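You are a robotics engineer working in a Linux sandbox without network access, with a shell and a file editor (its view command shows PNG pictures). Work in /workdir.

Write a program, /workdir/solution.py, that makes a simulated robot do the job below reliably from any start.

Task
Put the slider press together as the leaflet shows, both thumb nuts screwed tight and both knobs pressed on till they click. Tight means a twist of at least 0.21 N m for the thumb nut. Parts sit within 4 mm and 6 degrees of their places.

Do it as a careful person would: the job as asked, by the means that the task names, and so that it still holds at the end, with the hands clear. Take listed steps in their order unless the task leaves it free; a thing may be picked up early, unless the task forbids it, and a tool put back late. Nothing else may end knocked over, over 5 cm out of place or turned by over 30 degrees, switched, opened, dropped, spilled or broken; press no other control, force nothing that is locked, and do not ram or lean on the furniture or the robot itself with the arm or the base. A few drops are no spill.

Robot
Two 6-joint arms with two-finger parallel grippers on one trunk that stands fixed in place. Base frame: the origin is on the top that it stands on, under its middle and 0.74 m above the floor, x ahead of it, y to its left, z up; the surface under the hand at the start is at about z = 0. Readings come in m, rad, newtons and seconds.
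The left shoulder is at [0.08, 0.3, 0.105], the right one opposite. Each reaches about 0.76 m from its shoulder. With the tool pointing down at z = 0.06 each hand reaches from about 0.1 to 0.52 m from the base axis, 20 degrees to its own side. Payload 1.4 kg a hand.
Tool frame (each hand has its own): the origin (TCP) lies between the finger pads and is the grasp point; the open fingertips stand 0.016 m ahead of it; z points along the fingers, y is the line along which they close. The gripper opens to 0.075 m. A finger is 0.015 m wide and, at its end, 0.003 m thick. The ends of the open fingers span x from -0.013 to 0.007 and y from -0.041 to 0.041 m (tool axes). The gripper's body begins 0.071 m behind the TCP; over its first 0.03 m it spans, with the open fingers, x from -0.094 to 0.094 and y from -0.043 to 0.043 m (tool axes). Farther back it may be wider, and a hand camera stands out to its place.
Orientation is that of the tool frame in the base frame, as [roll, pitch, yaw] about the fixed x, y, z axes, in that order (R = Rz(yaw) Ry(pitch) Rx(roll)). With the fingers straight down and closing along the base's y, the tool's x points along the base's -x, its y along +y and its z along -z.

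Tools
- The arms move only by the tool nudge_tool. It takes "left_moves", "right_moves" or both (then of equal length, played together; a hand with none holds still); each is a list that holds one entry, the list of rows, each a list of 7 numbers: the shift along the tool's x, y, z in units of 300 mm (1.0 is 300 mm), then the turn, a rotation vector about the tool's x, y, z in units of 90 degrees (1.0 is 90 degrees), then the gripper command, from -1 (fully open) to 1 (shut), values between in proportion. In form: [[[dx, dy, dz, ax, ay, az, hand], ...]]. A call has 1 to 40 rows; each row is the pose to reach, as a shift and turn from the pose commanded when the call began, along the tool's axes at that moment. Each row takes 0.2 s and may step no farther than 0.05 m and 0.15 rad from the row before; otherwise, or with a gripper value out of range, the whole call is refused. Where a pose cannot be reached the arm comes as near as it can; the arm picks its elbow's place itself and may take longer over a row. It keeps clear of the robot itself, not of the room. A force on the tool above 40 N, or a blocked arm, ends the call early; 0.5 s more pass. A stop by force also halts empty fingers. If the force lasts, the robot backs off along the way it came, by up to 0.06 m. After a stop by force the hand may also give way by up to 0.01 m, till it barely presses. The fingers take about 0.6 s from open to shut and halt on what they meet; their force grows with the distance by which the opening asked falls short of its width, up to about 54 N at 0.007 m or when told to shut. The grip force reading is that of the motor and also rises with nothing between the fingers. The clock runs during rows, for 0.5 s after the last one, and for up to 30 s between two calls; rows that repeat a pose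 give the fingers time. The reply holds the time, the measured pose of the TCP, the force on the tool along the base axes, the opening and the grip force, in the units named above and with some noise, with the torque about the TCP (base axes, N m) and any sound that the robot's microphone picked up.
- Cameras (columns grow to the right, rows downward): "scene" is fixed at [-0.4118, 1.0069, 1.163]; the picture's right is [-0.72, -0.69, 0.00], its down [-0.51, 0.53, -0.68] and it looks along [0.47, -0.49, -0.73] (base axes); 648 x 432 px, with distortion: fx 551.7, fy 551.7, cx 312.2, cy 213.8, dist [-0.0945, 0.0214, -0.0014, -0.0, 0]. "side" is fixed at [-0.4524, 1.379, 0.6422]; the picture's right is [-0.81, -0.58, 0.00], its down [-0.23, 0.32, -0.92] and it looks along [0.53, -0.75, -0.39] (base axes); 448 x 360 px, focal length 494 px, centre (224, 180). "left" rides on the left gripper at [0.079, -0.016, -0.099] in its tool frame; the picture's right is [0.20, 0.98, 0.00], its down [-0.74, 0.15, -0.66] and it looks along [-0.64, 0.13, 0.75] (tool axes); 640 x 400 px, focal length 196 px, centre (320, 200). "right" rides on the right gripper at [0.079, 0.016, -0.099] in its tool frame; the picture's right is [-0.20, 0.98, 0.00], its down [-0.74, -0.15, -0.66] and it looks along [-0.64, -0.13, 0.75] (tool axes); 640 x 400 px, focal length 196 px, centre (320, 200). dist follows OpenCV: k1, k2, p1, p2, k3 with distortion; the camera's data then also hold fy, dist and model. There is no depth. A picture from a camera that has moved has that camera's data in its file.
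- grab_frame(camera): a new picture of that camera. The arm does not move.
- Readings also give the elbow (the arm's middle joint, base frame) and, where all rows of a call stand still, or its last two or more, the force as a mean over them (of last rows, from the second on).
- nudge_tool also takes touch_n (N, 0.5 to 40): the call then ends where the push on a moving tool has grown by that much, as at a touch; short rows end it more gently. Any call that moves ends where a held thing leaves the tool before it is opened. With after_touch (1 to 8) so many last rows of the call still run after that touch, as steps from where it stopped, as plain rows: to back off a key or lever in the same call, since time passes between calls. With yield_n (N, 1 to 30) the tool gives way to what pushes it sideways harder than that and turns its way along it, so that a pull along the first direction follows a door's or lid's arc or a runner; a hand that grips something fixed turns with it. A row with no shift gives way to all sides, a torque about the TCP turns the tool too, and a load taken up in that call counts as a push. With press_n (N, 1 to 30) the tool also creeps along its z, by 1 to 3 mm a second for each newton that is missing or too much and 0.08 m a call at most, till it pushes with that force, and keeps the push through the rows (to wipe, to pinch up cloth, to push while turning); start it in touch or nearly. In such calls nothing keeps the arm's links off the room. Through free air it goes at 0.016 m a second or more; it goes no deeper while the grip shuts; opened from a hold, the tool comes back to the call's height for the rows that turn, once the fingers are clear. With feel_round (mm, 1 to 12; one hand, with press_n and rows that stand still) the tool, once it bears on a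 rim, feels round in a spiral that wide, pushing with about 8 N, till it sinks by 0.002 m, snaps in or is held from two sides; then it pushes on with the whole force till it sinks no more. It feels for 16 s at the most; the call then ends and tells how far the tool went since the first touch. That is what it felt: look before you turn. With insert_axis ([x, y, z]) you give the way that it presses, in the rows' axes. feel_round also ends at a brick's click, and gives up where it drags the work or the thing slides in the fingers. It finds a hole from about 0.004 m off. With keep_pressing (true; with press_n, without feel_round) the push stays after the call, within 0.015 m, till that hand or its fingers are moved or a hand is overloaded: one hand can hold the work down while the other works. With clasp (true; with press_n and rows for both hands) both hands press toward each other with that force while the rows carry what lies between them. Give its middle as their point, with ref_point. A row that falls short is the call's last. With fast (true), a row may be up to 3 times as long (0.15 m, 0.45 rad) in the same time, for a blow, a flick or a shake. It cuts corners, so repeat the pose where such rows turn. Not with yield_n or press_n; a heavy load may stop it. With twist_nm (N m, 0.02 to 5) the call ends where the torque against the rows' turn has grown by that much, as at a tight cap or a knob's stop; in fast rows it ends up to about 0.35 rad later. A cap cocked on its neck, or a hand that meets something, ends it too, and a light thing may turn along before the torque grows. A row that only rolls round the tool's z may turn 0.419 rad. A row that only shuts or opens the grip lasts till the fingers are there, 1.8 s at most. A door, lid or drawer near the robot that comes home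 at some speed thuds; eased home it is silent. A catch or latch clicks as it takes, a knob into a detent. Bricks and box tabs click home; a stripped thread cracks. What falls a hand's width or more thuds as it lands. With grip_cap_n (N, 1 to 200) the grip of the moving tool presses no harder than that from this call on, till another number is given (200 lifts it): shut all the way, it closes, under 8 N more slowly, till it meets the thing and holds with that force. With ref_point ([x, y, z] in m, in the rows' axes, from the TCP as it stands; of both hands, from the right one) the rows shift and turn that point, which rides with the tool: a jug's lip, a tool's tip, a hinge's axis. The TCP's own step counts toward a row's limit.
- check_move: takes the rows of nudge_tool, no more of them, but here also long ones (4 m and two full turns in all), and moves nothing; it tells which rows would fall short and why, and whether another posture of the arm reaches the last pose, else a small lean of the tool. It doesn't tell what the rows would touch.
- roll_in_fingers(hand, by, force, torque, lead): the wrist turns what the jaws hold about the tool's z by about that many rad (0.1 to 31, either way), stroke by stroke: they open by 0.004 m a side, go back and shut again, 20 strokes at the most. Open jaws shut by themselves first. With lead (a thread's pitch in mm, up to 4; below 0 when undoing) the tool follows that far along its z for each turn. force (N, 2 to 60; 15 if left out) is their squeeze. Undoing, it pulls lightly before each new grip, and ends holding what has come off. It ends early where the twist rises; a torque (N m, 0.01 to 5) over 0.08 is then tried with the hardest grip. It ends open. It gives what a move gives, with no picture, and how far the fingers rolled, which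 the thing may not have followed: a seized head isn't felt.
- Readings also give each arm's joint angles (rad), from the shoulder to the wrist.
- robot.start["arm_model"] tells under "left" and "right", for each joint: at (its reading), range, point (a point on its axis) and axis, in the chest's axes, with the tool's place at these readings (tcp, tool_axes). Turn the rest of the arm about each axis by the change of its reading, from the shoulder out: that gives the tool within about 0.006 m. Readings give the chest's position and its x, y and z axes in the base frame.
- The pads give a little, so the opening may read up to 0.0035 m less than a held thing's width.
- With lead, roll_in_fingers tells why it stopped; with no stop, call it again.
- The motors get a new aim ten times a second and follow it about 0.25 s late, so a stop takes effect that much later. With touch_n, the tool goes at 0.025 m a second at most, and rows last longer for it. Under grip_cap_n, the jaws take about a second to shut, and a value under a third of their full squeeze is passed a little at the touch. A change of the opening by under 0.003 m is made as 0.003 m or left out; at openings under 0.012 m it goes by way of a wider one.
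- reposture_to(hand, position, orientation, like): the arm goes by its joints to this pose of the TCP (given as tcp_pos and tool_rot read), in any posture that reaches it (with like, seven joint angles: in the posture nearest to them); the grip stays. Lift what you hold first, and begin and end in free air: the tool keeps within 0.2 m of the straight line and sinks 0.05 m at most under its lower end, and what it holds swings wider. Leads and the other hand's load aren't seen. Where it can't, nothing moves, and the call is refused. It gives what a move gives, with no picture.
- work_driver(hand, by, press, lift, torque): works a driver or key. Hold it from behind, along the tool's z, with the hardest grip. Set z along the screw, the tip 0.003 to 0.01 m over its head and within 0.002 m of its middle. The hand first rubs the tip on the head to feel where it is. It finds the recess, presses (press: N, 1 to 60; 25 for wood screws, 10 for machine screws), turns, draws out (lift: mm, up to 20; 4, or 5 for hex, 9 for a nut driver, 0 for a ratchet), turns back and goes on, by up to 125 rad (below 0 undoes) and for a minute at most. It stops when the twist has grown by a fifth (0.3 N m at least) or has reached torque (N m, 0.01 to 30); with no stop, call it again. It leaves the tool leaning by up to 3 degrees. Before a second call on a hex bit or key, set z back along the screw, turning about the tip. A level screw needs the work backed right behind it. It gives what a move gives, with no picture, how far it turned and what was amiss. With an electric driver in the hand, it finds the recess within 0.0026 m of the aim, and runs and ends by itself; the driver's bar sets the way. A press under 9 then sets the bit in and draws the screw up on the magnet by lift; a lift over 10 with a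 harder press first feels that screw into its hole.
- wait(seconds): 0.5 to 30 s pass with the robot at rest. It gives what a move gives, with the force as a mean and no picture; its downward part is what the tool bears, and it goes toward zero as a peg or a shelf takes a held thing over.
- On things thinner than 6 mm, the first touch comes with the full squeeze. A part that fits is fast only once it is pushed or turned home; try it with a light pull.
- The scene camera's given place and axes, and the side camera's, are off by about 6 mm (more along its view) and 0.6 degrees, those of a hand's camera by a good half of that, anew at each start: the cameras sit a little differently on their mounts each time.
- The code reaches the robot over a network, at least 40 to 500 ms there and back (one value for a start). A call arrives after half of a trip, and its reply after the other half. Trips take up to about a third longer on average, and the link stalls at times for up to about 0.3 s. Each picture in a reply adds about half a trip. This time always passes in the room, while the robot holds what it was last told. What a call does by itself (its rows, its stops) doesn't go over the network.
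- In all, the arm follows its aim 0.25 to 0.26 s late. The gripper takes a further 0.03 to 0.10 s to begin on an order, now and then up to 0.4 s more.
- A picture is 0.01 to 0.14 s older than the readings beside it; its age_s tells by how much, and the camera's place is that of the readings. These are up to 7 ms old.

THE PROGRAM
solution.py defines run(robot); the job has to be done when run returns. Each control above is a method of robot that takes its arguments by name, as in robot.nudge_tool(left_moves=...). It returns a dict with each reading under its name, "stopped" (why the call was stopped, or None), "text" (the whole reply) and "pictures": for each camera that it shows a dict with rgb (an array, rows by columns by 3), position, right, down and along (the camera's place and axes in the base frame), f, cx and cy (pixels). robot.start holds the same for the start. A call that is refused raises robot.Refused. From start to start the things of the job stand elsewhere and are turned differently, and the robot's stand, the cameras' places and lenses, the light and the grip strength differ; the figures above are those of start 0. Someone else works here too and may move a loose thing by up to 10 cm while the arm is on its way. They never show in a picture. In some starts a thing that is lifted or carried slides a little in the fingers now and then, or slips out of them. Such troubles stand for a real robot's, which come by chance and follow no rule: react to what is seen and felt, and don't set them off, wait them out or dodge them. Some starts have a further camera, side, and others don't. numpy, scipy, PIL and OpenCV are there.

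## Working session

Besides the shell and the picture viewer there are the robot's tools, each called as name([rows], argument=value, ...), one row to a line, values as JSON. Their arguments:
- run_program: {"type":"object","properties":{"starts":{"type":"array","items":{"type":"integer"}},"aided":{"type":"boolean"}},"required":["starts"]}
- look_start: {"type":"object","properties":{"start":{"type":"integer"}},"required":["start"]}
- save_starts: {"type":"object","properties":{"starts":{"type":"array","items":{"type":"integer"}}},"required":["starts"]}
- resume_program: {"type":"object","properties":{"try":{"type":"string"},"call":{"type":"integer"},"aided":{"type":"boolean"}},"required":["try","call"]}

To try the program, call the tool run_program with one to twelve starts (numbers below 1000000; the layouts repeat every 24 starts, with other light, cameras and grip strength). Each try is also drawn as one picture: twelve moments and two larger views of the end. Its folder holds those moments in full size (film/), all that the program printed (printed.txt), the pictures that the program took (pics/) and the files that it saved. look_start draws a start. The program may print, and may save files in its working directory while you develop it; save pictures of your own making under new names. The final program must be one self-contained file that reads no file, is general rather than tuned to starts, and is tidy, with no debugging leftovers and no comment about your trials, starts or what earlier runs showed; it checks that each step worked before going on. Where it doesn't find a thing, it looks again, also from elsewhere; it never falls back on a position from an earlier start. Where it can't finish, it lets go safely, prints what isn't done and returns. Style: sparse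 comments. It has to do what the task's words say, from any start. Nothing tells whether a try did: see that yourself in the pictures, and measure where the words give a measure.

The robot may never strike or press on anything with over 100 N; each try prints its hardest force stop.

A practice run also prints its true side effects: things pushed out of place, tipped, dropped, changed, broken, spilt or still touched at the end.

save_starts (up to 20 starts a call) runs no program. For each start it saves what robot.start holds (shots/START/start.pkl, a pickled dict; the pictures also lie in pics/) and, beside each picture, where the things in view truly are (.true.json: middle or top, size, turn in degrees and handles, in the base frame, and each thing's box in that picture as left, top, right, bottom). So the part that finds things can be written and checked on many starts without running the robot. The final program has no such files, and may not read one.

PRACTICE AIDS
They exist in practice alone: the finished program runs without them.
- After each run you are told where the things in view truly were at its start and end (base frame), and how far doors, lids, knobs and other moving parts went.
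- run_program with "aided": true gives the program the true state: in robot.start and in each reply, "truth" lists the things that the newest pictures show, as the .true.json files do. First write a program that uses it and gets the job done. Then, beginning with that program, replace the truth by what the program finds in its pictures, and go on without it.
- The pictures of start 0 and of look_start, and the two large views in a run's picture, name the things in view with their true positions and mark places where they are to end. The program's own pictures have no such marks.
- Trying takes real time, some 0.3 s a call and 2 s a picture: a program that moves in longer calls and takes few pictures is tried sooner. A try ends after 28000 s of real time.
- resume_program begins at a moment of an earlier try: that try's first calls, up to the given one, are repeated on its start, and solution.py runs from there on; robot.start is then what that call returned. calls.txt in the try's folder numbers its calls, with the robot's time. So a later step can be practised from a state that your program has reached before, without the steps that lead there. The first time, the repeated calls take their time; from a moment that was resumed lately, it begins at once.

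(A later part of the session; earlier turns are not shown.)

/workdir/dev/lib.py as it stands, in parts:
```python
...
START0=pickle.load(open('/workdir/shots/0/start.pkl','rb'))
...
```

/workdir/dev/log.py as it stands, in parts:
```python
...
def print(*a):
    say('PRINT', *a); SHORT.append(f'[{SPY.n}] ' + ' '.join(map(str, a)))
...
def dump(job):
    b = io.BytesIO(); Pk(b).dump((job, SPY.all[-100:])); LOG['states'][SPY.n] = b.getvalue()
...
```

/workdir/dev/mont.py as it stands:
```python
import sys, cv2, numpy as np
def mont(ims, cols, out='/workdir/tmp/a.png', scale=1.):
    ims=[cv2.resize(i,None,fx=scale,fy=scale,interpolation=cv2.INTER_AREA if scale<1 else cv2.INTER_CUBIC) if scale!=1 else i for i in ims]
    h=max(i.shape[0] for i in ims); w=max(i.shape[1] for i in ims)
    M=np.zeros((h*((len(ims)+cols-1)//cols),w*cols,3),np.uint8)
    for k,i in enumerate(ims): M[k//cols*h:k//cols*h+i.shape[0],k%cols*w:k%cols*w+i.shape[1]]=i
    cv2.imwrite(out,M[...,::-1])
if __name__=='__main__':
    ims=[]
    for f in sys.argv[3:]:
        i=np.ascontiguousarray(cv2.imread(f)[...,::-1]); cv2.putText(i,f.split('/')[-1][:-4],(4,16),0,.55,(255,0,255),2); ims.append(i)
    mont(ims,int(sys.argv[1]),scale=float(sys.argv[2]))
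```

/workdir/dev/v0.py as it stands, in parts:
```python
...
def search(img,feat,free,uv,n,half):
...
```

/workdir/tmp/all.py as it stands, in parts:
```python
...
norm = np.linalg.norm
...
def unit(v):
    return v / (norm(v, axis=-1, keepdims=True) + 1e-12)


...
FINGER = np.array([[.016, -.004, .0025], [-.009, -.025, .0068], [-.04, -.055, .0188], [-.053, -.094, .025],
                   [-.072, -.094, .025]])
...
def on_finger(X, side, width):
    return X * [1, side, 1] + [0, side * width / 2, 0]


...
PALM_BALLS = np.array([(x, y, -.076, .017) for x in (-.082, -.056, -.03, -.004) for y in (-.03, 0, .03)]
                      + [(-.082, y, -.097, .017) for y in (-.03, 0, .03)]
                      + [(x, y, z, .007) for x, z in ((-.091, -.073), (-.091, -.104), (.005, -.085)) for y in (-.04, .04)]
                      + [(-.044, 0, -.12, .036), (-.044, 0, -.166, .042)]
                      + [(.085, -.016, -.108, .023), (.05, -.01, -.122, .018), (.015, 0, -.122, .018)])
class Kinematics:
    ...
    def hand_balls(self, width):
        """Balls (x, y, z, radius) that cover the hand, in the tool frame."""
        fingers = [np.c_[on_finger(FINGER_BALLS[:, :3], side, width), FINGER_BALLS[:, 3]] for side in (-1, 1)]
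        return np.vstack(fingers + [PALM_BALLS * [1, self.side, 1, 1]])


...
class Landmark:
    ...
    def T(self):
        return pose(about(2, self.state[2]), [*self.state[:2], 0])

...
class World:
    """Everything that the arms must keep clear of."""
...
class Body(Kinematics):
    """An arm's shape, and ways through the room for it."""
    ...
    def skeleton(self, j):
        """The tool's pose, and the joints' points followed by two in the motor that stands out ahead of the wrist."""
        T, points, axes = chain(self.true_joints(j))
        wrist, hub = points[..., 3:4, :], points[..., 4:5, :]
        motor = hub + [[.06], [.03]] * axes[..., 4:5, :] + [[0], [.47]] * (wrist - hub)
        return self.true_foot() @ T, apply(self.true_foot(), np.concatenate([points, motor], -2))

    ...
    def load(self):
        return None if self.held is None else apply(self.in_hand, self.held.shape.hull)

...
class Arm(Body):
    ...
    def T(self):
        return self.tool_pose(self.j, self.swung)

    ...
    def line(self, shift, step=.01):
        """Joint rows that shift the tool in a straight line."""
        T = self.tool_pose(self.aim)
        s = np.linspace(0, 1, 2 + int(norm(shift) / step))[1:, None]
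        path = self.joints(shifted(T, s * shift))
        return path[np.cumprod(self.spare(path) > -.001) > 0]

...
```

```bash
cd /workdir; cat src/g_motion.py; cat src/j_plan.py
```

```text
# ---------------------------------------------------------------- motion

SHAKE = np.array([.009, .011, -.012, .012, .012, .013])
STIFFNESS = np.array([80., 80, 80, 10, 10, 10])
BRIDGE_WEIGHT = 2.7


class Arm(Body):
    def __init__(self, robot, name, world):
        super().__init__(robot.start, name, world)
        self.robot = robot
        self.aim, self.lead = self.j.copy(), 0.
        self.opening, self.held_width = OPEN, 0.
        self.reply = robot.start

    @property
    def T(self):
        return self.tool_pose(self.j, self.swung)

    def take(self, reply):
        self.reply = reply
        for arm in self.world.arms:
            arm.read(reply)
        self.world.heard += str(reply.get('heard') or '')
        if self.held is not None:
            self.held.T = self.T @ self.in_hand
            if 'left the tool' in (reply.get('stopped') or '') or self.width < self.held_width - .006:
                part, self.held, self.aim, self.lead = self.held, None, self.j.copy(), 0.
                raise Lost(part, 'slipped out of the fingers')

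    def give(self, j, force):
        """How far the soft joints give under an upward force on the held part."""
        T, points, axes = chain(j)
        return force * jacobian(points, axes, (T @ self.in_hand)[..., :3, 3])[..., 2, :] / STIFFNESS

    def play(self, path, opening=None, **options):
        """Runs joint rows, aiming higher with the heavy bridge; gives the reason if they were cut short."""
        path = np.vstack([self.between(a, b, .045) for a, b in zip([self.aim, *path], path)])
        self.opening = self.opening if opening is None else opening
        hand = float(np.clip(1 - 2 * self.opening / OPEN, -1, 1))
        while len(path):
            rows, lead = [], self.give(path, BRIDGE_WEIGHT) if self.held and self.held.shape is BRIDGE else 0 * path
            for D in inv(chain(self.aim + self.lead)[0]) @ chain((path + lead)[:40])[0]:
                turn = rotvec(D[:3, :3])
                rows.append([*(D[:3, 3] / .3).tolist(), *(turn / (np.pi / 2)).tolist(), hand])
                if norm(turn) > 2:
                    break
            try:
                self.take(self.robot.nudge_tool(**{self.name + '_moves': [rows]}, **options))
            except self.robot.Refused as refusal:
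                raise Trouble(f'a move was refused: {refusal}') from refusal
            self.aim, self.lead, path = path[len(rows) - 1].copy(), lead[len(rows) - 1], path[len(rows):]
            cut = self.reply['stopped'] or next((key for key in self.reply if 'out of reach' in key or 'leant on' in key), None)
            if cut:
                self.aim, self.lead = self.j.copy(), 0.
                return cut

    def follow(self, path, opening=None):
        """Runs joint rows that ought to be free; where they are not, the arm will keep away from now on."""
        cut = self.play(path, opening)
        if cut:
            self.barred.append(self.j.copy())
            raise Trouble(f'the {self.name} arm was stopped: {cut}')

    def travel(self, goal, opening=None, ignore=()):
        """Goes to the joint readings goal along a free way."""
        opening = self.opening if opening is None else opening
        width = self.width if self.held else max(opening, self.width)
        way = [self.aim, *self.route(self.j, goal, width, ignore)]
        step = .03 if self.held else .04
        self.follow(np.vstack([self.between(a, b, step) for a, b in zip(way, way[1:])]), opening)

    def settle(self, goal, within, size=1.):
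        """Works the joints free of their friction with a dying shake about the goal."""
        for attempt in range(3):
            centre = goal if attempt == 0 else self.aim + .7 * (goal - self.j)
            self.follow([centre + size * SHAKE * (1 - k / 12) * (-1) ** k for k in range(13)])
            miss = motion(self.tool_pose(goal), self.tool_pose(self.j))
            if norm(miss[:3] * [1, 1, .7]) < within:
                break
        self.aim = goal.copy()

    def glide(self, goal, step=.008):
        self.follow(self.between(self.aim, goal, step))

    def reach(self, T):
        j = self.joints(T)
        if self.spare(j) < 0:
            raise Trouble(f'the {self.name} arm does not reach there')
        return j

    def line(self, shift, step=.01):
        """Joint rows that shift the tool in a straight line."""
        T = self.tool_pose(self.aim)
        s = np.linspace(0, 1, 2 + int(norm(shift) / step))[1:, None]
        path = self.joints(shifted(T, s * shift))
        return path[np.cumprod(self.spare(path) > -.001) > 0]

    def lift(self, height, step=.01):
        """Goes up by height, backing along the fingers where it cannot go straight."""
        top = self.tool_pose(self.aim)[2, 3] + height
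        for slant in (0, 1):
            T = self.tool_pose(self.aim)
            way = unit(UP - 3 * slant * T[:3, 2])
            path = self.line(way * (top - T[2, 3]) / way[2], step) if top > T[2, 3] + .002 else []
            if len(path) and (not slant or self.clearance(path, self.width, load=self.load()).min() > .002):
                self.play(path)

    def outlook(self, T, width):
        """Joints for a pose that stands back from T, above the loose parts, and overlooks its grasp point."""
        for lean in (0, .2, .4):
            for back in (.11, .07, .15):
                outward = unit((T[:3, 3] - self.foot[:3, 3]) * [1, 1, 0])
                U = pose(rot(lean * np.cross(outward, UP)) @ T[:3, :3], T[:3, 3]) @ pose(p=-back * UP)
                U[2, 3] = max(U[2, 3], SAFE_HEIGHT)
                j, ahead = self.joints(U), apply(inv(U), T[:3, 3])
                if -.03 < ahead[0] < .055 and self.spare(j) > .03 and self.clearance(j, width, load=self.load())[0] > .012:
                    return j

    def lower(self, goal, top, bottom):
        """Goes down through the joints goal(height), wiggling a little so that nothing sticks."""
        heights = np.linspace(top, bottom, 2 + int(abs(top - bottom) / .001))
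        self.follow([goal(z) + .5 * SHAKE * (-1) ** k for k, z in enumerate(heights)] + [goal(bottom)])

    def bear_down(self, j, force):
        """Pushes the held part straight down from the joints j, aiming each soft joint beyond them by its share."""
        aim = j - self.give(j, force)
        return self.play([*self.between(self.aim, aim, .003), aim, aim])

    def set_grip(self, opening):
        self.play([self.aim] * 2, opening)

    def release(self, gap):
        self.held = None
        self.set_grip(min(self.width + gap, OPEN))

    def look(self):
        return View(self, self.robot.grab_frame(camera=self.name)['pictures'][self.name])


# ---------------------------------------------------------------- planning

ANCHOR = np.array([0, 0, .01])
HOVER, SAFE_HEIGHT, GAP, NARROW_GAP = .03, .145, .016, .009
STRAIGHT_UP = pose(p=np.outer([0, .008, HOVER], UP))
TRANSFER, EASY = 3., 4.5
# Where the fingers' ends may take each part: height on its axis, width there and a cost. The bridge is also
# taken off its middle, or turned a quarter, by its two large holes.
HOLDS = {
    DISC: [(.0085, .051, 0), (.0105, .051, .15), (.0125, .051, .5), (.002, .051, .2)],
    RING: [(.026, .06, 0), (.034, .06, .15)],
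    PLUNGER: [(.07, .012, 0), (.09, .012, .15), (.035, .012, .25)],
    BRIDGE: [(height, .036, cost + 40 * abs(along), along) for along in (0, -.022, .022, -.062, .062)
             for height, cost in ((.0085, 0), (.011, .15), (.013, .5))] + [(height, .067, .5, 0, np.pi / 2) for height in (.0115, .013, .0145)],
    NUT: [(.0105, .029, 0), (.013, .029, .2), (.006, .029, .2)],
    BUSH: [(.019, .027, 0), (.022, .027, .1), (.015, .027, .1), (.012, .027, .3), (.009, .027, .6)],
    KNOB: [(.024, .034, 0), (.028, .034, .15)],
}


class Grasps:
    """All ways to hold a shape: tool poses in its frame, by hold and by spin about its axis."""

    def __init__(self, shape):
        pitches, holds = deg(np.arange(-180, 180, 7.5)), [(*hold, 0, 0)[:5] for hold in HOLDS[shape]]
        self.height, self.width, self.cost, self.along, turn = np.repeat(holds, len(pitches), 0).T
        self.pitch = np.tile(pitches, len(holds))
        self.spins = pose(about(2, deg(np.arange(0, 360, 180 if shape is BRIDGE else 10))))
        places = np.c_[0 * turn, self.along, self.height]
        self.poses = self.spins @ pose(tool(np.pi / 2 - turn, self.pitch), places)[:, None] @ pose(p=-ANCHOR)


GRASPS = {shape: Grasps(shape) for shape in HOLDS}


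def tool_costs(arm, poses, widths, lifts=STRAIGHT_UP, gap=GAP, steepest=1.35, margin=.001):
    """What each tool pose costs, with the way up from it and the fingers open by gap; inf where it fails."""
    cost = np.full(poses.shape[:-2], np.inf)
    index = np.nonzero(-poses[..., 2, 2] > np.cos(steepest))
    poses, widths = poses[index], np.minimum(np.broadcast_to(widths, cost.shape)[index] + gap, OPEN)
    path = arm.joints(lifts @ poses[:, None])
    spare, room = arm.spare(path).min(1), np.ones(len(poses))
    good = (spare > .025 + 15 * margin) & (np.abs(path[..., 4]).max(1) < 1.1 - 100 * margin)
    good &= (apply(poses, FINGER_BALLS[:, :3])[..., 2].min(1) > 0) & (arm.from_barred(path).min(1) > .15)
    for width in np.unique(widths):
        for k in range(len(lifts)):
            these = np.nonzero(good & (widths == width))[0]
            if len(these):
                free = arm.clearance(path[these, k], width, reach=.01)
                good[these] = free > margin + .0005 * (k > 0)
                room[these] = np.minimum(room[these], free if k else free + .004)
    j = path[:, 0]
    effort = (3 * (1 + poses[:, 2, 2]) + .3 * j[:, 4] ** 2 + .05 * j[:, 5] ** 2 + .5 * ramp(spare, .2, .04)
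              + .6 * ramp(j[:, 2], 1.2, .5) + 1.5 * ramp(room, gap / 2.2, 0))
    cost[index] = np.where(good, effort, np.inf)
    return cost


def grasp_costs(arm, part, T, every=1, **how):
    """The cost of every grasp of the part if it stood at T."""
    grasps, was = GRASPS[part.shape], part.T
    part.T = T
    cost = tool_costs(arm, T @ grasps.poses[:, ::every], grasps.width[:, None], **how)
    part.T = was
    return cost + grasps.cost[:, None]


def free_places(world, part):
    """Level places with room around them, and how cramped each is."""
    X = TableGrid(.02).at(.025).reshape(-1, 3)
    X = X[world.on_bench(X, .08) & world.level(X, min(part.size, .04) + .012) & (world.floor(X) < BASE_TOP)]
    others = [thing for thing in world.things if thing is not part and thing not in world.boards]
    low, high = (np.min([thing.distance(X + z * UP) for thing in others], 0) - min(part.size, .06) for z in (-.01, .075))
    roomy = low > .02
    return X[roomy], (ramp(low, .06, .01) + ramp(high, .12, .02))[roomy]


def falls_to(shape, tilt):
    """The tilt at which a part comes to rest when it is let go at this one."""
    def height(tilt):
        return -((shape.hull - shape.bulk) @ about(1, tilt)[2]).min()

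    step = .02 * np.sign(height(tilt - .01) - height(tilt + .01))
    while height(tilt + step) < height(tilt):
        tilt += step
    return min(shape.rests(), key=lambda rest: abs(rest - abs(wrap(tilt))))


def stages(world, part):
    """Poses in which the part could be laid by on its way, each with the poses to let it go in."""
    shape, (places, cramped) = part.shape, free_places(world, part)
    feet = np.array([arm.foot[:3, 3] for arm in world.arms])
    reach = norm(places[:, None] - feet, axis=-1)
    cramped = cramped + .7 * norm(places - part.centre, axis=1) + .5 * norm(places - world.base[:3, 3], axis=1)
    nearest = norm(feet - part.centre, axis=1).argmin()
    wishes = [4 * np.abs(reach[:, nearest] - r) for r in (.38, .28)] + [4 * reach.max(1)] * 2
    wishes.append(4 * np.abs(reach[:, 1 - nearest] - .33) + 20 * ramp(reach[:, nearest], .5, .6))
    tilt = angle_between(part.axis, UP)
    for k, wish in enumerate(wishes if len(places) else ()):
        place = places[(cramped + wish).argmin()]
        cramped = cramped + 2 * (norm(places - place, axis=1) < .06)
        bearing = np.arctan2(*(place - feet[nearest])[1::-1])
        for rest in shape.rests():
            if rest > tilt + .1 or rest > 2.5 or (rest and k > 1):
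                continue
            tilts = [rest + off for off in (0, -.26, -.13, .13, .26) if not off or (
                tilt > .3 and (rest or off > 0) and falls_to(shape, rest + 1.5 * off) == rest)]
            turns = (0, .8, 1.6, 2.4) if shape is BRIDGE else (0, 1.57, 3.14, 4.71) if tilt > .3 else (0,)
            for turn in turns:
                poses = [world.lay(shape, about(2, bearing + turn) @ about(1, t), place)[0] for t in [rest] + tilts]
                if world.gaps(apply(poses[0], shape.hull) + .012 * UP, ignore=[part]).min() > .003:
                    yield poses[0], poses[1:]


class Move:
    """Taking a part by one grasp to its seat or, with a release pose, to where it is to rest."""

    def __init__(self, cost, part, arm, hold, spin, gap, release=None, rest=None):
        self.cost, self.part, self.arm, self.release, self.rest = cost, part, arm, release, rest
        self.grasp, self.width = GRASPS[part.shape].poses[hold, spin], GRASPS[part.shape].width[hold]
        self.opening = min(self.width + gap, OPEN)


def plan(world, part, seat, by_stages, gap, margin=.001):
    """The first move on the part's cheapest way to its seat or, without one, to any free place."""
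    def costs(T, **how):
        return np.array([grasp_costs(arm, part, T, **how) for arm in world.arms])

    first = costs(part.T, gap=gap, margin=margin)
    takes, targets = [first.min(2)], [()]
    puts = [2 * costs(world.base @ seat.local, **seat.access(world.base)).min(2) if seat else takes[0] + np.inf]
    every = 1 if part.shape is BRIDGE else 3
    for rest, releases in stages(world, part) if by_stages and np.isfinite(first).any() else ():
        take = costs(rest, every=every).min(2)
        for T in releases:
            off = angle_between(T[:3, 2], rest[:3, 2])
            takes.append(take)
            puts.append(costs(T, every=every).min(2) + 5 * off if off > .01 else take)
            targets.append((T, rest))
    steps = np.array(takes)[:, None] + np.array(puts) + TRANSFER
    remaining = np.r_[0, np.full(len(takes) - 1, np.inf if seat else 0)]
    for _ in range(5 if seat else 0):
        remaining[1:] = (steps[1:].min((2, 3)) + remaining).min(1)
    total = steps[0] + remaining[:, None, None]
    target, arm, hold = np.unravel_index(total.argmin(), total.shape)
    return Move(total.min() - TRANSFER, part, world.arms[arm], hold, first[arm, hold].argmin(), gap, *targets[target])


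def best_move(world, seat):
    """The next move towards filling the seat, if need be one that clears a neighbour away."""
    parts = world.loose(seat.shape)
    for enough, *how in ((EASY, False, GAP), (np.inf, True, GAP), (np.inf, True, NARROW_GAP), (np.inf, True, NARROW_GAP, -.0005)):
        move = min((plan(world, part, seat, *how) for part in parts), key=lambda move: move.cost)
        if move.cost < enough:
            return move
    hemmed = parts + [Thing(seat.shape, world.base @ seat.local)]
    gaps = {other: min(part.distance(other.centre) for part in hemmed if part is not other) - other.size for other in world.loose()}
    for other in sorted(gaps, key=gaps.get)[:3]:
        move = plan(world, other, None, True, NARROW_GAP)
        if gaps[other] < .08 and move.cost < np.inf:
            return move
    raise Lost(parts[seat.failures % len(parts)], 'lies where no hand can take it to the press')


def vantages(world, spot, rng, count=3, tries=500):
    """Arms and their joints for close views of a spot from different sides."""
    options = []
    for arm in world.arms:
        R = tool(rng.uniform(-np.pi, np.pi, tries), rng.uniform(-.4, .8, tries))
        ahead = rng.uniform([0, -.03, .13], [.04, .03, .26], (tries, 3))
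        T = pose(R, spot - np.sum(R * ahead[:, None], -1))
        j = arm.joints(T)
        good = np.nonzero((arm.spare(j) > .05) & (T[:, 2, 3] > SAFE_HEIGHT) & (np.abs(j[:, 4]) < .9))[0]
        for k in good[arm.clearance(j[good], OPEN) > .025] if len(good) else ():
            eye = apply(T[k], arm.camera_in_tool()[:3, 3])
            hidden = sum(thing.hides(spot + square(.012, 2) + .01 * UP, eye).mean() for thing in world.things
                         if thing.distance(spot) > .015 and capsule_distance(thing.middle, eye, spot) < thing.size)
            options.append([4 * norm(eye - spot) + 2 * hidden + norm(arm.foot[:3, 3] - spot), unit(eye - spot), arm, j[k]])
    for _ in range(count if options else 0):
        _, way, arm, j = min(options, key=lambda option: option[0])
        yield arm, j
        for option in options:
            option[0] += 1.5 * ramp(angle_between(option[1], way), .9, 0) + .3 * (option[2] is not arm)


# For each part: its distance from the press's middle, its height when home and when merely laid on,
# and the heights at which it has to find its way over or into an earlier part.
SEATS = {
    DISC: (PAD_Y, PAD_TOP, PAD_TOP, [(.029, None)]),
    RING: (PAD_Y, BASE_TOP, BASE_TOP, [(.037, DISC)]),
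    PLUNGER: (PAD_Y, .037, .037, [(.061, RING)]),
    BRIDGE: (0, POST_SHOULDER, POST_SHOULDER, [(.143, None), (POST_TOP, None)]),
    NUT: (POST_Y, .115, .1225, [(POST_TOP, None)]),
    BUSH: (PAD_Y, .103, .114, [(.143, PLUNGER)]),
    KNOB: (PAD_Y, .129, .131, [(.143, PLUNGER)]),
}


class Seat:
    def __init__(self, shape, side):
        y, self.home, self.laid, self.gates = SEATS[shape]
        self.shape, self.side, self.part, self.seen, self.failures = shape, side, None, np.inf, 0
        self.xy, self.hover = np.array([0, side * y]), self.gates[0][0] + .011
        self.local, self.done = self.at(self.xy, self.laid), False
        self.slack = min(.004, .55 * (self.gates[-1][0] - self.laid))
        self.name = shape.name if shape is BRIDGE else f'{"left" if side > 0 else "right"} {shape.name}'

    def at(self, xy, z):
        """The part's pose on its way down; the bridge leans while it is high up, where the wrist could not hold it level."""
        return pose(about(1, -6.4 * max(z - .127, 0) * (self.shape is BRIDGE)), [*xy, z])

    def access(self, base):
        heights = np.r_[self.laid, np.linspace(self.laid + .008, self.hover, 3)]
        lifts = np.array([base @ self.at(self.xy, z) @ inv(base @ self.local) for z in heights])
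        return dict(lifts=lifts, gap=NARROW_GAP, steepest=.85)

    def take(self, part, local, base):
        """Notes a part that has been seen to sit here."""
        self.part, self.seen, part.fitted = part, local[2, 3], True
        part.T = base @ pose(about(2, np.arctan2(local[1, 0], local[0, 0])), [*local[:2, 3], np.clip(self.seen, self.home, self.laid)])

    def holds(self, local):
        """Whether a part with this pose on the press has been laid on here."""
        if local is None:
            return False
        askew = local[2, 2] < np.cos(.09) or self.shape is BRIDGE and abs(local[0, 1]) > .03
        return norm(local[:2, 3] - self.xy) < .004 and self.home - .004 < local[2, 3] < self.laid + self.slack and not askew
```

```bash
cd /workdir/dev; cat > t_self4.py <<'E'
from lib import *
import re, collections
D=pickle.load(open('/workdir/runs/026_start1/self.pkl','rb'))
c=collections.Counter()
for o in D:
    m=re.search(r'\(row (\d+): (.*?); short by ([\d.]+)',o['text'])
    c[(o['other'],m[2][:90] if m else None)]+=1
for k,v in c.most_common(12): print(k,v)
print([o['text'] for o in D if 'meet' in o['text']][5])
E
python3 t_self4.py; cat lib.py | head -60
```

```text
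(False, "the arm would meet the robot's body") 555
(True, 'the arm would meet the other arm') 147
(True, "the arm would meet the robot's body") 123
(False, 'joint 6 at its end (1 is at the shoulder)') 32
(True, None) 19
(False, None) 13
(True, 'joint 6 at its end (1 is at the shoulder)') 5
(True, 'joint 4 at its end (1 is at the shoulder)') 5
(True, 'the arm is stretched') 1
left hand would fall short: row 7, 8, 9, 10, 11, 12, 13, 14, 15, 16, 17, 18, 19, 20, 21, 22, 23, 24, 25, 26, 27, 28, 29, 30, 31, 32, 33, 34, 35, 36, 37, 38, 39 (row 7: the arm would meet the robot's body; short by 0.046 m and 0.209 rad; no clear posture reaches the last pose from here)
import glob,pickle,sys,time,types
import numpy as np
np.set_printoptions(precision=2,suppress=True,linewidth=220)
src=''.join(open(f).read() for f in sorted(glob.glob('/workdir/src/[a-y]_*.py')))
open('/workdir/tmp/all.py','w').write(src)
sys.path.insert(0,'/workdir/tmp')
import all as S
from all import *
from mont import mont
import os
if os.path.exists('/workdir/tmp/a.png'): os.remove('/workdir/tmp/a.png')
def load_old(run):
    D=pickle.load(open(f'/workdir/runs/{run}/log.pkl','rb'))
    arms=[Kinematics(D['start'],h) for h in('left','right')]; views=[]
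    for l in D['log']:
        a=arms[l['hand']=='right']; a.read(l['r']); views.append(View(a,l['pic']))
    for a in arms:
        c=a.camera_seat.copy(); seat_camera(a,[v for v in views if v.arm is a]); print('seat',1e3*(a.camera_seat-c)[:3,3])
    return D,arms,views

SHAPES={v.name:v for v in vars(S).values() if isinstance(v,(Round,Block))}
START0=pickle.load(open('/workdir/shots/0/start.pkl','rb'))
class Run:
    def __init__(s,name):
        s.dir=glob.glob(f'/workdir/runs/{name}*')[0]; s.L=pickle.load(open(s.dir+'/log.pkl','rb')); s.looks={l['n']:l for l in s.L['looks']}
    def view(s,n,final=False):
        l=s.looks[n]; a=Kinematics(START0,l['arm']); k=[x for x in s.L['looks'] if x['arm']==l['arm']][-1] if final else l
        a.error=k['error'].copy(); a.camera_seat=k['seat']; a.j,a.swung,a.width=l['j'],l['swung'],l['width']
        f=sorted([f for f in glob.glob(s.dir+'/pics/*.png') if '/000_' not in f],key=lambda f:int(f.split('/')[-1].split('_')[0]))[sorted(s.looks).index(n)-len(s.looks)]
        raw=np.ascontiguousarray(cv2.imread(f)[...,::-1]); v=View(a,dict(rgb=raw,f=l['f'],cx=l['centre'][0]+.5,cy=l['centre'][1]+.5)); v.n=n; v.raw=raw; return v
    def things(s,n): return [Thing(SHAPES[a],T) for a,T,_ in s.looks[n]['things'] if a in SHAPES]
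    def job(s,n):
        import io
        class Un(pickle.Unpickler):
            def persistent_load(_,i): return None if i in('spy','reply') else MAST if i=='MAST' else getattr(S,i[6:]) if i[:6]=='class ' else SHAPES[i]
        return Un(io.BytesIO(s.L['states'][n])).load()[0]
    def fits(s,n): return [f for f in s.L['fits'] if n in f['n']]
def crop(v,c,h,things=(),size=420,step=.002,gamma=1,hide=True):
    d=norm(c-v.eye); z=(c-v.eye)/d; x=unit(np.cross(z,v.C[:3,1])); y=np.cross(z,x); q=np.linspace(-h,h,size)
    if np.abs(v.C[2,2])<.7 or v.eye[2]>0: x=unit(np.cross(z,UP)); y=np.cross(z,x)
    else: x=unit(np.cross(z,-UP)); y=np.cross(z,x)
    im=cv2.remap(v.raw,*v.project(c+q[None,:,None]*x+q[:,None,None]*y).astype(np.float32).transpose(2,0,1),cv2.INTER_CUBIC)
    im=(255*(im/255)**gamma).astype(np.uint8)
    for t in things:
        X,m=t.shape.outline(apply(inv(t.T),v.eye)); W=apply(t.T,X)
        if hide:
            ok=v.sees(W)
            for o in things:
                if o is not t: ok&=~o.hides(W,v.eye)
            W=W[ok]
        W=W-v.eye; W=W/(W@z)[:,None]*d
        for a,b in np.c_[W@x,W@y]/h*(size-1)/2+(size-1)/2:
            if abs(a)<3e3 and abs(b)<3e3: cv2.circle(im,(int(round(a)),int(round(b))),1,(0,255,0),-1)
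    cv2.putText(im,str(getattr(v,'n','')),(4,16),0,.55,(255,0,255),2)
    return im
def show_fit(R,n,k,h=None,c=None,**kw):
    v=R.view(n); f=R.fits(n)[k]; v.C=f['C'][f['n'].index(n)]; th=[Thing(SHAPES[a],T) for a,_,T in f['things']]
    return crop(v,th[0].middle if c is None else apply(th[0].T,c),h or 1.3*max(th[0].shape.radius,th[0].shape.height/2),th,**kw)
TRUE = {'forming disc': DISC, 'forming ring': RING, 'plunger': PLUNGER, 'thumb nut': NUT, 'guide bush': BUSH, 'press knob': KNOB, 'press bridge': BRIDGE}
def survey_data(run):
```

```bash
cd /workdir/dev; cat > t_self4.py <<'E'
from lib import *
import re
from scipy.optimize import minimize
D=pickle.load(open('/workdir/runs/026_start1/self.pkl','rb'))
W=World(); L,Rr=[Body(START0,n,W) for n in('left','right')]; oj=D[0]['oj']
S_=[]
for o in D:
    m=re.search(r'\(row (\d+): (.*?); short by ([\d.]+)',o['text']); k=int(m[1])-1 if m else len(o['path'])
    if k<10: continue
    if m and 'meet' in m[2]: S_.append((o['other'],o['path'][k],o['w'],1+('other' in m[2]),float(m[3])))
    for b in (1,3): S_.append((o['other'],o['path'][k-b],o['w'],0,0))
oth=np.array([s[0] for s in S_]); J=np.array([s[1] for s in S_]); y=np.array([s[3] for s in S_]); w=np.array([s[2] for s in S_]); short=np.array([s[4] for s in S_]); T,P=L.skeleton(J)
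print(np.percentile(short[y>0],[5,25,50,75,95])*1e3)
pickle.dump((oth,J,y,w,T,P,Rr.skeleton(oj),short),open('../tmp/self4.pkl','wb'))
print(P[0],Rr.skeleton(oj)[1])
# where is the foot axis in the tool frame for bad samples
for name,sel in (('own',(~oth)&(y==1)),('oth body',oth&(y==1)),('oth arm',oth&(y==2))):
    F=(Rr if 'oth' in name else L).foot[:3,3]
    d=T[sel,:3,3]-F; print(name,sel.sum(),'tcp r',np.percentile(norm(d[:,:2],axis=1),[5,25,50,75,95])*1e3,'z',np.percentile(d[:,2],[5,25,50,75,95])*1e3)
im=np.full((500,1500,3),255,np.uint8)
for i,sel in enumerate((~oth,oth&(y<2),oth&(y!=1))):
    F=(Rr if i else L).foot[:3,3]; d=T[:,:3,3]-F
    for k in np.nonzero(sel&(y>0))[0]:
        p=np.array([norm(d[k,:2]),d[k,2]]); o=unit(d[k]*[1,1,0]); q=p-.02*np.array([T[k,:3,2]@o,T[k,2,2]])
        f=lambda p:(int(i*500+20+1700*p[0]),int(480-1700*p[1]))
        cv2.line(im,f(p),f(q),(200,200,200)); cv2.circle(im,f(p),2,(0,0,255),-1)
    for t in np.arange(0,.27,.05): cv2.line(im,f([t,0]),f([t,.27]),(255,200,200)); cv2.line(im,f([0,t]),f([.27,t]),(255,200,200))
cv2.imwrite('../tmp/a.png',im)
E
python3 t_self4.py; python3 -c "import torch" ; python3 -c "import sklearn"
```

```text
[3. 4. 6. 7. 9.]
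[[0.06 0.3  0.  ]
 [0.07 0.32 0.1 ]
 [0.08 0.33 0.37]
 [0.16 0.52 0.22]
 [0.14 0.48 0.16]
 [0.14 0.48 0.16]
 [0.16 0.52 0.12]
 [0.16 0.52 0.17]] [[ 0.06 -0.3   0.  ]
 [ 0.07 -0.32  0.1 ]
 [ 0.06 -0.3   0.37]
 [ 0.12 -0.52  0.46]
 [ 0.13 -0.57  0.4 ]
 [ 0.13 -0.57  0.4 ]
 [ 0.15 -0.61  0.44]
 [ 0.14 -0.57  0.44]]
own 515 tcp r [ 76.13 101.94 122.58 138.06 163.87] z [ 13.76  20.72  30.36  39.08 100.67]
oth body 66 tcp r [ 77.42  92.66 111.29 131.61 217.98] z [ 13.76  30.57  52.02  70.37 106.57]
oth arm 147 tcp r [ 50.32  70.65  84.19 111.29 131.61] z [ 29.67  94.12 129.52 170.51 224.94]Traceback (most recent call last):
  File "<string>", line 1, in <module>
    import torch
ModuleNotFoundError: No module named 'torch'
Traceback (most recent call last):
  File "<string>", line 1, in <module>
    import sklearn
ModuleNotFoundError: No module named 'sklearn'
```

View /workdir/tmp/a.png

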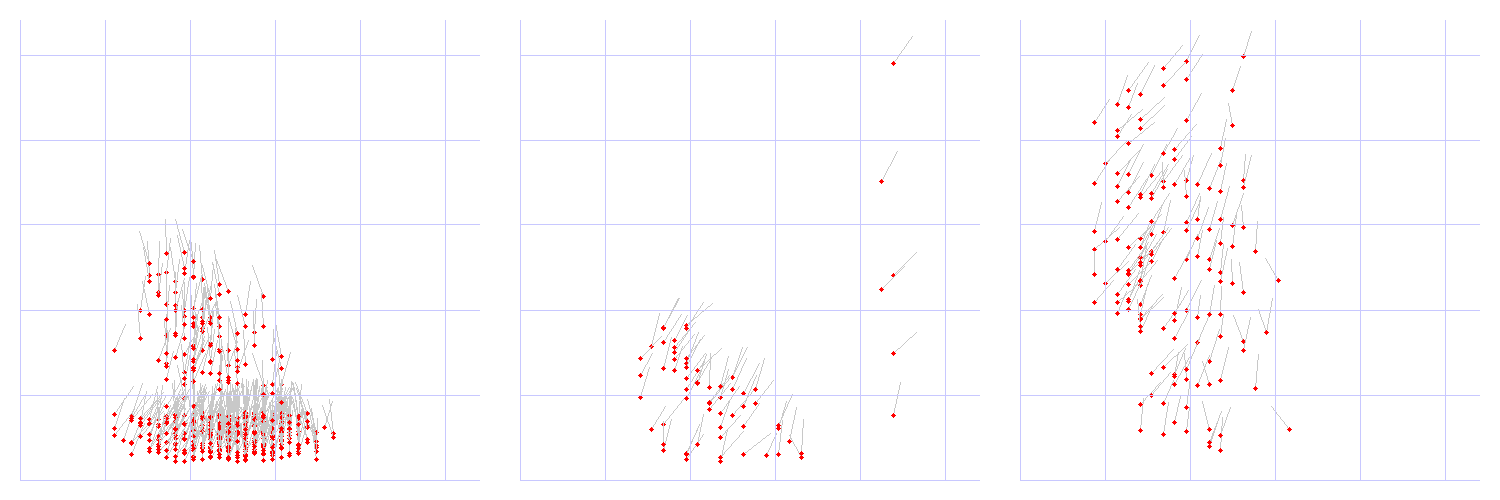

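```bash
cd /workdir/dev; cat > t_self5.py <<'E'
from lib import *
from scipy.optimize import minimize
oth,J,y,w,T,P,(U,Q),short=pickle.load(open('../tmp/self4.pkl','rb'))
W=World(); L,Rr=[Body(START0,n,W) for n in('left','right')]
H=np.array([L.hand_balls(x) for x in w]); X=np.einsum('nij,nkj->nki',T[:,:3,:3],H[...,:3])+T[:,None,:3,3]; r=H[...,3]
F=np.where(oth[:,None],Rr.foot[:3,3],L.foot[:3,3]); Y=X-F[:,None]
sel=(y<2)&(norm(T[:,:2,3]-F[:,:2],axis=1)<.205); Y,rr,yy=Y[sel],r[sel],y[sel]
def parts(p):
    x0,x1,hy,hz,m,R,h=p
    q=np.stack([np.abs(Y[...,0]-(x0+x1)/2)-(x1-x0)/2,np.abs(Y[...,1])-hy,Y[...,2]-hz],-1); box=norm(np.maximum(q,0),axis=-1)+np.minimum(q.max(-1),0)
    q=np.stack([norm(Y[...,:2],axis=-1)-R,Y[...,2]-h],-1); cyl=norm(np.maximum(q,0),axis=-1)+np.minimum(q.max(-1),0)
    return (box-rr).min(1)-m,(cyl-rr).min(1)-m
def loss(p,s=.002):
    g=np.minimum(*parts(p/1e3)); z=np.where(yy>0,g,-g)/s
    return np.minimum(np.logaddexp(0,z),4+.1*z.clip(0)).mean()
for p0 in ([-34,34,100,2,25,35,60],[-34,34,100,20,10,45,100]):
    o=minimize(loss,p0,method='Powell',options=dict(xtol=.1,ftol=1e-3,maxfev=700)); g=np.minimum(*parts(o.x/1e3))
    print(o.x,o.fun,'bad',1e3*np.percentile(g[yy>0],[1,10,50,90,97,99,100]),'good',1e3*np.percentile(g[yy==0],[0,1,10,50]))
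im=np.full((500,1500,3),255,np.uint8)
for i,(z0,z1) in enumerate(((0,.015),(.02,.035),(.04,.06))):
    v=im[:,i*500:i*500+500]; g=(yy==0)[:,None]&(Y[...,2]>z0)&(Y[...,2]<z1)
    for p,q in zip(Y[g],rr[g]): cv2.circle(v,(int(250+1300*p[0]),int(250-1300*p[1])),max(1,int(1300*q)),(255,200,150),-1)
    for t in np.arange(-.18,.19,.02): k=int(250+1300*t); c=(0,0,0) if abs(t)<1e-6 else (190,190,190); cv2.line(v,(k,0),(k,500),c); cv2.line(v,(0,k),(500,k),c)
cv2.imwrite('../tmp/a.png',im)
E
python3 t_self5.py
```

```text
[-7.96 15.84 86.96 45.49 22.24 36.88 95.89] 0.8512141132199514 bad [-17.87  -7.53   1.88  16.6   22.63  25.97  33.84] good [-27.01 -13.23  -1.47  13.75]
[-15.09  25.23  96.05  52.65  11.03  47.93 102.29] 0.8530941382880931 bad [-17.72  -8.03   2.14  16.65  22.46  24.83  32.85] good [-25.64 -12.97  -1.49  13.66]
```

View /workdir/tmp/a.png

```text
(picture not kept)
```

```bash
cd /workdir/dev; cat > t_self6.py <<'E'
from lib import *
from scipy.optimize import minimize
oth,J,y,w,T,P,(U,Q),short=pickle.load(open('../tmp/self4.pkl','rb'))
W=World(); L,Rr=[Body(START0,n,W) for n in('left','right')]
F=np.where(oth[:,None],Rr.foot[:3,3],L.foot[:3,3])
sel=(y<2)&(norm(T[:,:2,3]-F[:,:2],axis=1)<.205); T,F,y,w=T[sel],F[sel],y[sel],w[sel]
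def box(Y,hx,hy,hz):
    q=np.stack([np.abs(Y[...,0])-hx,np.abs(Y[...,1])-hy,Y[...,2]-hz],-1); return norm(np.maximum(q,0),axis=-1)+np.minimum(q.max(-1),0)
def balls(p):
    b=p.reshape(-1,5)  # x,y,z,r, share of the width
    X=np.concatenate([np.stack([b[:,0]+0*w[:,None],s*(b[:,1]+b[:,4]*100*w[:,None]/2),b[:,2]+0*w[:,None]],-1) for s in(-1,1)],1)
    return np.einsum('nij,nkj->nki',T[:,:3,:3],X)+(T[:,:3,3]-F)[:,None],np.r_[b[:,3],b[:,3]]
def gap(p):
    p=p/1e3; Y,r=balls(p[5:]); q=np.stack([norm(Y[...,:2],axis=-1)-p[3],Y[...,2]-p[4]],-1); cyl=norm(np.maximum(q,0),axis=-1)+np.minimum(q.max(-1),0)
    return (np.minimum(box(Y,*p[:3]),cyl)-r).min(1)
def loss(p,s):
    z=np.where(y>0,1,-1)*gap(p)/s; return np.logaddexp(0,z).mean()
p=np.r_[36,100,50,36,90, 0,5,5,15,10, -25,5,-15,20,10, -50,10,-40,20,10, -85,15,-65,25,5, 0,15,-60,20,10, 85,0,-108,30,0, -44,0,-120,45,0].astype(float)
for s in (.006,.003,.0015):
    o=minimize(loss,p,args=(s,),method='L-BFGS-B',options=dict(maxiter=120,eps=.05)); p=o.x; g=gap(p)
    print(s,o.fun,'bad',1e3*np.percentile(g[y>0],[1,10,50,90,97,99,100]),'good',1e3*np.percentile(g[y==0],[0,1,10,50]))
print(p[:5]);print(p[5:].reshape(-1,5))
E
time python3 t_self6.py
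```

```text
0.006 0.4292859450593664 bad [-16.39  -6.01   0.51   7.66  14.64  20.18  30.59] good [-17.61  -8.     0.52  11.18]
0.003 0.4678823119756385 bad [-17.09  -7.35  -0.97   5.77  11.62  19.33  28.21] good [-22.01  -9.65  -0.99   9.5 ]
0.0015 0.6634533976699758 bad [-17.24  -7.56  -1.26   5.07  10.34  18.24  29.27] good [-24.83 -11.06  -1.31   8.68]
[  1.59  71.39  48.25  18.84 112.2 ]
[[  -2.     38.92  -12.69   51.93   -0.33]
 [ -23.34   16.56  -26.27   56.15    5.02]
 [ -59.91   59.88  -61.3    53.79   -1.33]
 [ -79.93   33.24  -72.84   19.96   15.06]
 [  -0.34   54.18  -61.24   56.25   -1.17]
 [ 107.6     8.07  -47.31   14.99   -2.55]
 [ -44.      0.   -120.     45.      0.  ]]
real	2m57.962s
user	3m14.354s
sys	0m12.244s
```

```bash
cd /workdir/dev; cat > t_self7.py <<'E'
from lib import *
from scipy.optimize import minimize
oth,J,y,w,T,P,(U,Q),short=pickle.load(open('../tmp/self4.pkl','rb'))
W=World(); L,Rr=[Body(START0,n,W) for n in('left','right')]
F=np.where(oth[:,None],Rr.foot[:3,3],L.foot[:3,3])
sel=(y<2)&(norm(T[:,:2,3]-F[:,:2],axis=1)<.205); T,F,y,w=T[sel],F[sel],y[sel],w[sel]
def box(Y,hx,hy,hz):
    q=np.stack([np.abs(Y[...,0])-hx,np.abs(Y[...,1])-hy,Y[...,2]-hz],-1); return norm(np.maximum(q,0),axis=-1)+np.minimum(q.max(-1),0)
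def grid(x,y,z,s=.012): return np.array([(a,b,c,0) for a in np.linspace(*x,2+int((x[1]-x[0])/s)) for b in np.linspace(*y,2+int((y[1]-y[0])/s)) for c in np.linspace(*z,2+int((z[1]-z[0])/s)) if a in x or b in y or c in z])
def hullish(w):
    return np.vstack([np.c_[on_finger(np.array([(x,yy,z) for z,b,t in FINGER for x in np.linspace(b,.007,4) for yy in (0,t)]),s,w),np.zeros(40)] for s in(-1,1)])
for name,H in (('open',L.hand_balls(.075)),('open, no camera',L.hand_balls(.075)[:-3]),('.095',L.hand_balls(.095)),('finger boxes',np.vstack([grid((-.094,.007),(-.0625,.0625),(-.072,.016),.02),PALM_BALLS]))):
    Y=np.einsum('nij,kj->nki',T[:,:3,:3],H[:,:3])+(T[:,:3,3]-F)[:,None]; r=H[:,3]; rad=norm(Y[...,:2],axis=-1)
    def gap(p):
        p=p/1e3; q=np.stack([rad-p[3],Y[...,2]-p[4]],-1); cyl=norm(np.maximum(q,0),axis=-1)+np.minimum(q.max(-1),0)
        return (np.minimum(box(Y,*p[:3]),cyl)-r).min(1)-p[5]
    o=minimize(lambda p:np.logaddexp(0,np.where(y>0,1,-1)*gap(p)/.004).mean(),[30,95,50,36,100,15.],method='L-BFGS-B',options=dict(maxiter=25,eps=.05)); g=gap(o.x)
    print(name,o.x,round(o.fun,3),'bad',1e3*np.percentile(g[y>0],[1,10,50,90,97,99,100]),'good',1e3*np.percentile(g[y==0],[0,1,10,50]))
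    for ww in(.04,.075): print('   ',ww,1e3*np.percentile(g[(y>0)&(w==ww)],[10,50,90]))
E
time python3 t_self7.py; grep -n -i "reach\|leant\|stopped" ../runs/025_start124/log.txt | head
```

```text
open [ 20.58  92.01  48.41  43.67 101.12  14.62] 0.511 bad [-19.14  -8.17   0.33   7.4   12.87  18.65  31.  ] good [-27.86 -14.34  -1.1    9.93]
    0.04 [-9.36  0.39  7.97]
    0.075 [-7.71  0.22  7.06]
open, no camera [ 24.77  95.    50.14  48.33 101.65  10.78] 0.533 bad [-19.96  -8.81  -0.01   7.89  15.88  30.12  53.19] good [-26.07 -14.22  -1.24  10.22]
    0.04 [-9.74  0.1   8.81]
    0.075 [-8.62 -0.02  7.12]
.095 [ 10.87  79.4   41.9   27.83 105.14  23.19] 0.518 bad [-17.61  -7.47  -0.32   9.93  15.4   21.78  24.22] good [-25.02 -12.48  -1.17  10.08]
    0.04 [-8.11 -0.42 11.16]
    0.075 [-7.06 -0.26  9.21]
finger boxes [ 46.83 111.12  69.57  69.71 104.98 -20.21] 0.778 bad [-27.16 -12.59   2.64  13.91  22.14  32.26  37.83] good [-34.5  -20.07  -5.42  11.6 ]
    0.04 [-14.79   1.93  14.08]
    0.075 [-11.94   3.56  13.65]
62: 109   204   309  !! nudge_tool None {'left hand out of reach, approached as far as the arm can': "row 2 (row 2: the arm would meet the robot's body; short by 0.003 m and 0.035 rad)"}
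63: 110   205   310  !! nudge_tool None {'left hand out of reach, approached as far as the arm can': "row 1 (row 1: the arm would meet the robot's body; short by 0.003 m and 0.035 rad)"}
64: 111   206   310  !! nudge_tool None {'left hand out of reach, approached as far as the arm can': "row 1 (row 1: the arm would meet the robot's body; short by 0.003 m and 0.035 rad)"}
66: 112   207   311  !! nudge_tool None {'left hand out of reach, approached as far as the arm can': "row 1 (row 1: the arm would meet the robot's body; short by 0.007 m and 0.0 rad)"}
67: 112   207   311 PRINT left disc: the left hand was stopped: left hand out of reach, approached as far as the arm can
68: 112   207   311 recover Trouble('the left hand was stopped: left hand out of reach, approached as far as the arm can') left disc
74: 118   215   317  !! nudge_tool None {'left hand out of reach, approached as far as the arm can': "row 1 (row 1: the arm would meet the robot's body; short by 0.003 m and 0.035 rad)"}
75: 119   216   318  !! nudge_tool None {'left hand out of reach, approached as far as the arm can': "row 2 (row 2: the arm would meet the robot's body; short by 0.006 m and 0.017 rad)"}
77: 121   220   320  !! nudge_tool None {'left hand out of reach, approached as far as the arm can': "row 2 (row 2: the arm would meet the robot's body; short by 0.008 m and 0.0 rad)"}
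78: 121   220   320 PRINT left disc: the left hand was stopped: left hand out of reach, approached as far as the arm can
real	0m37.294s
user	0m44.137s
sys	0m2.217s
```

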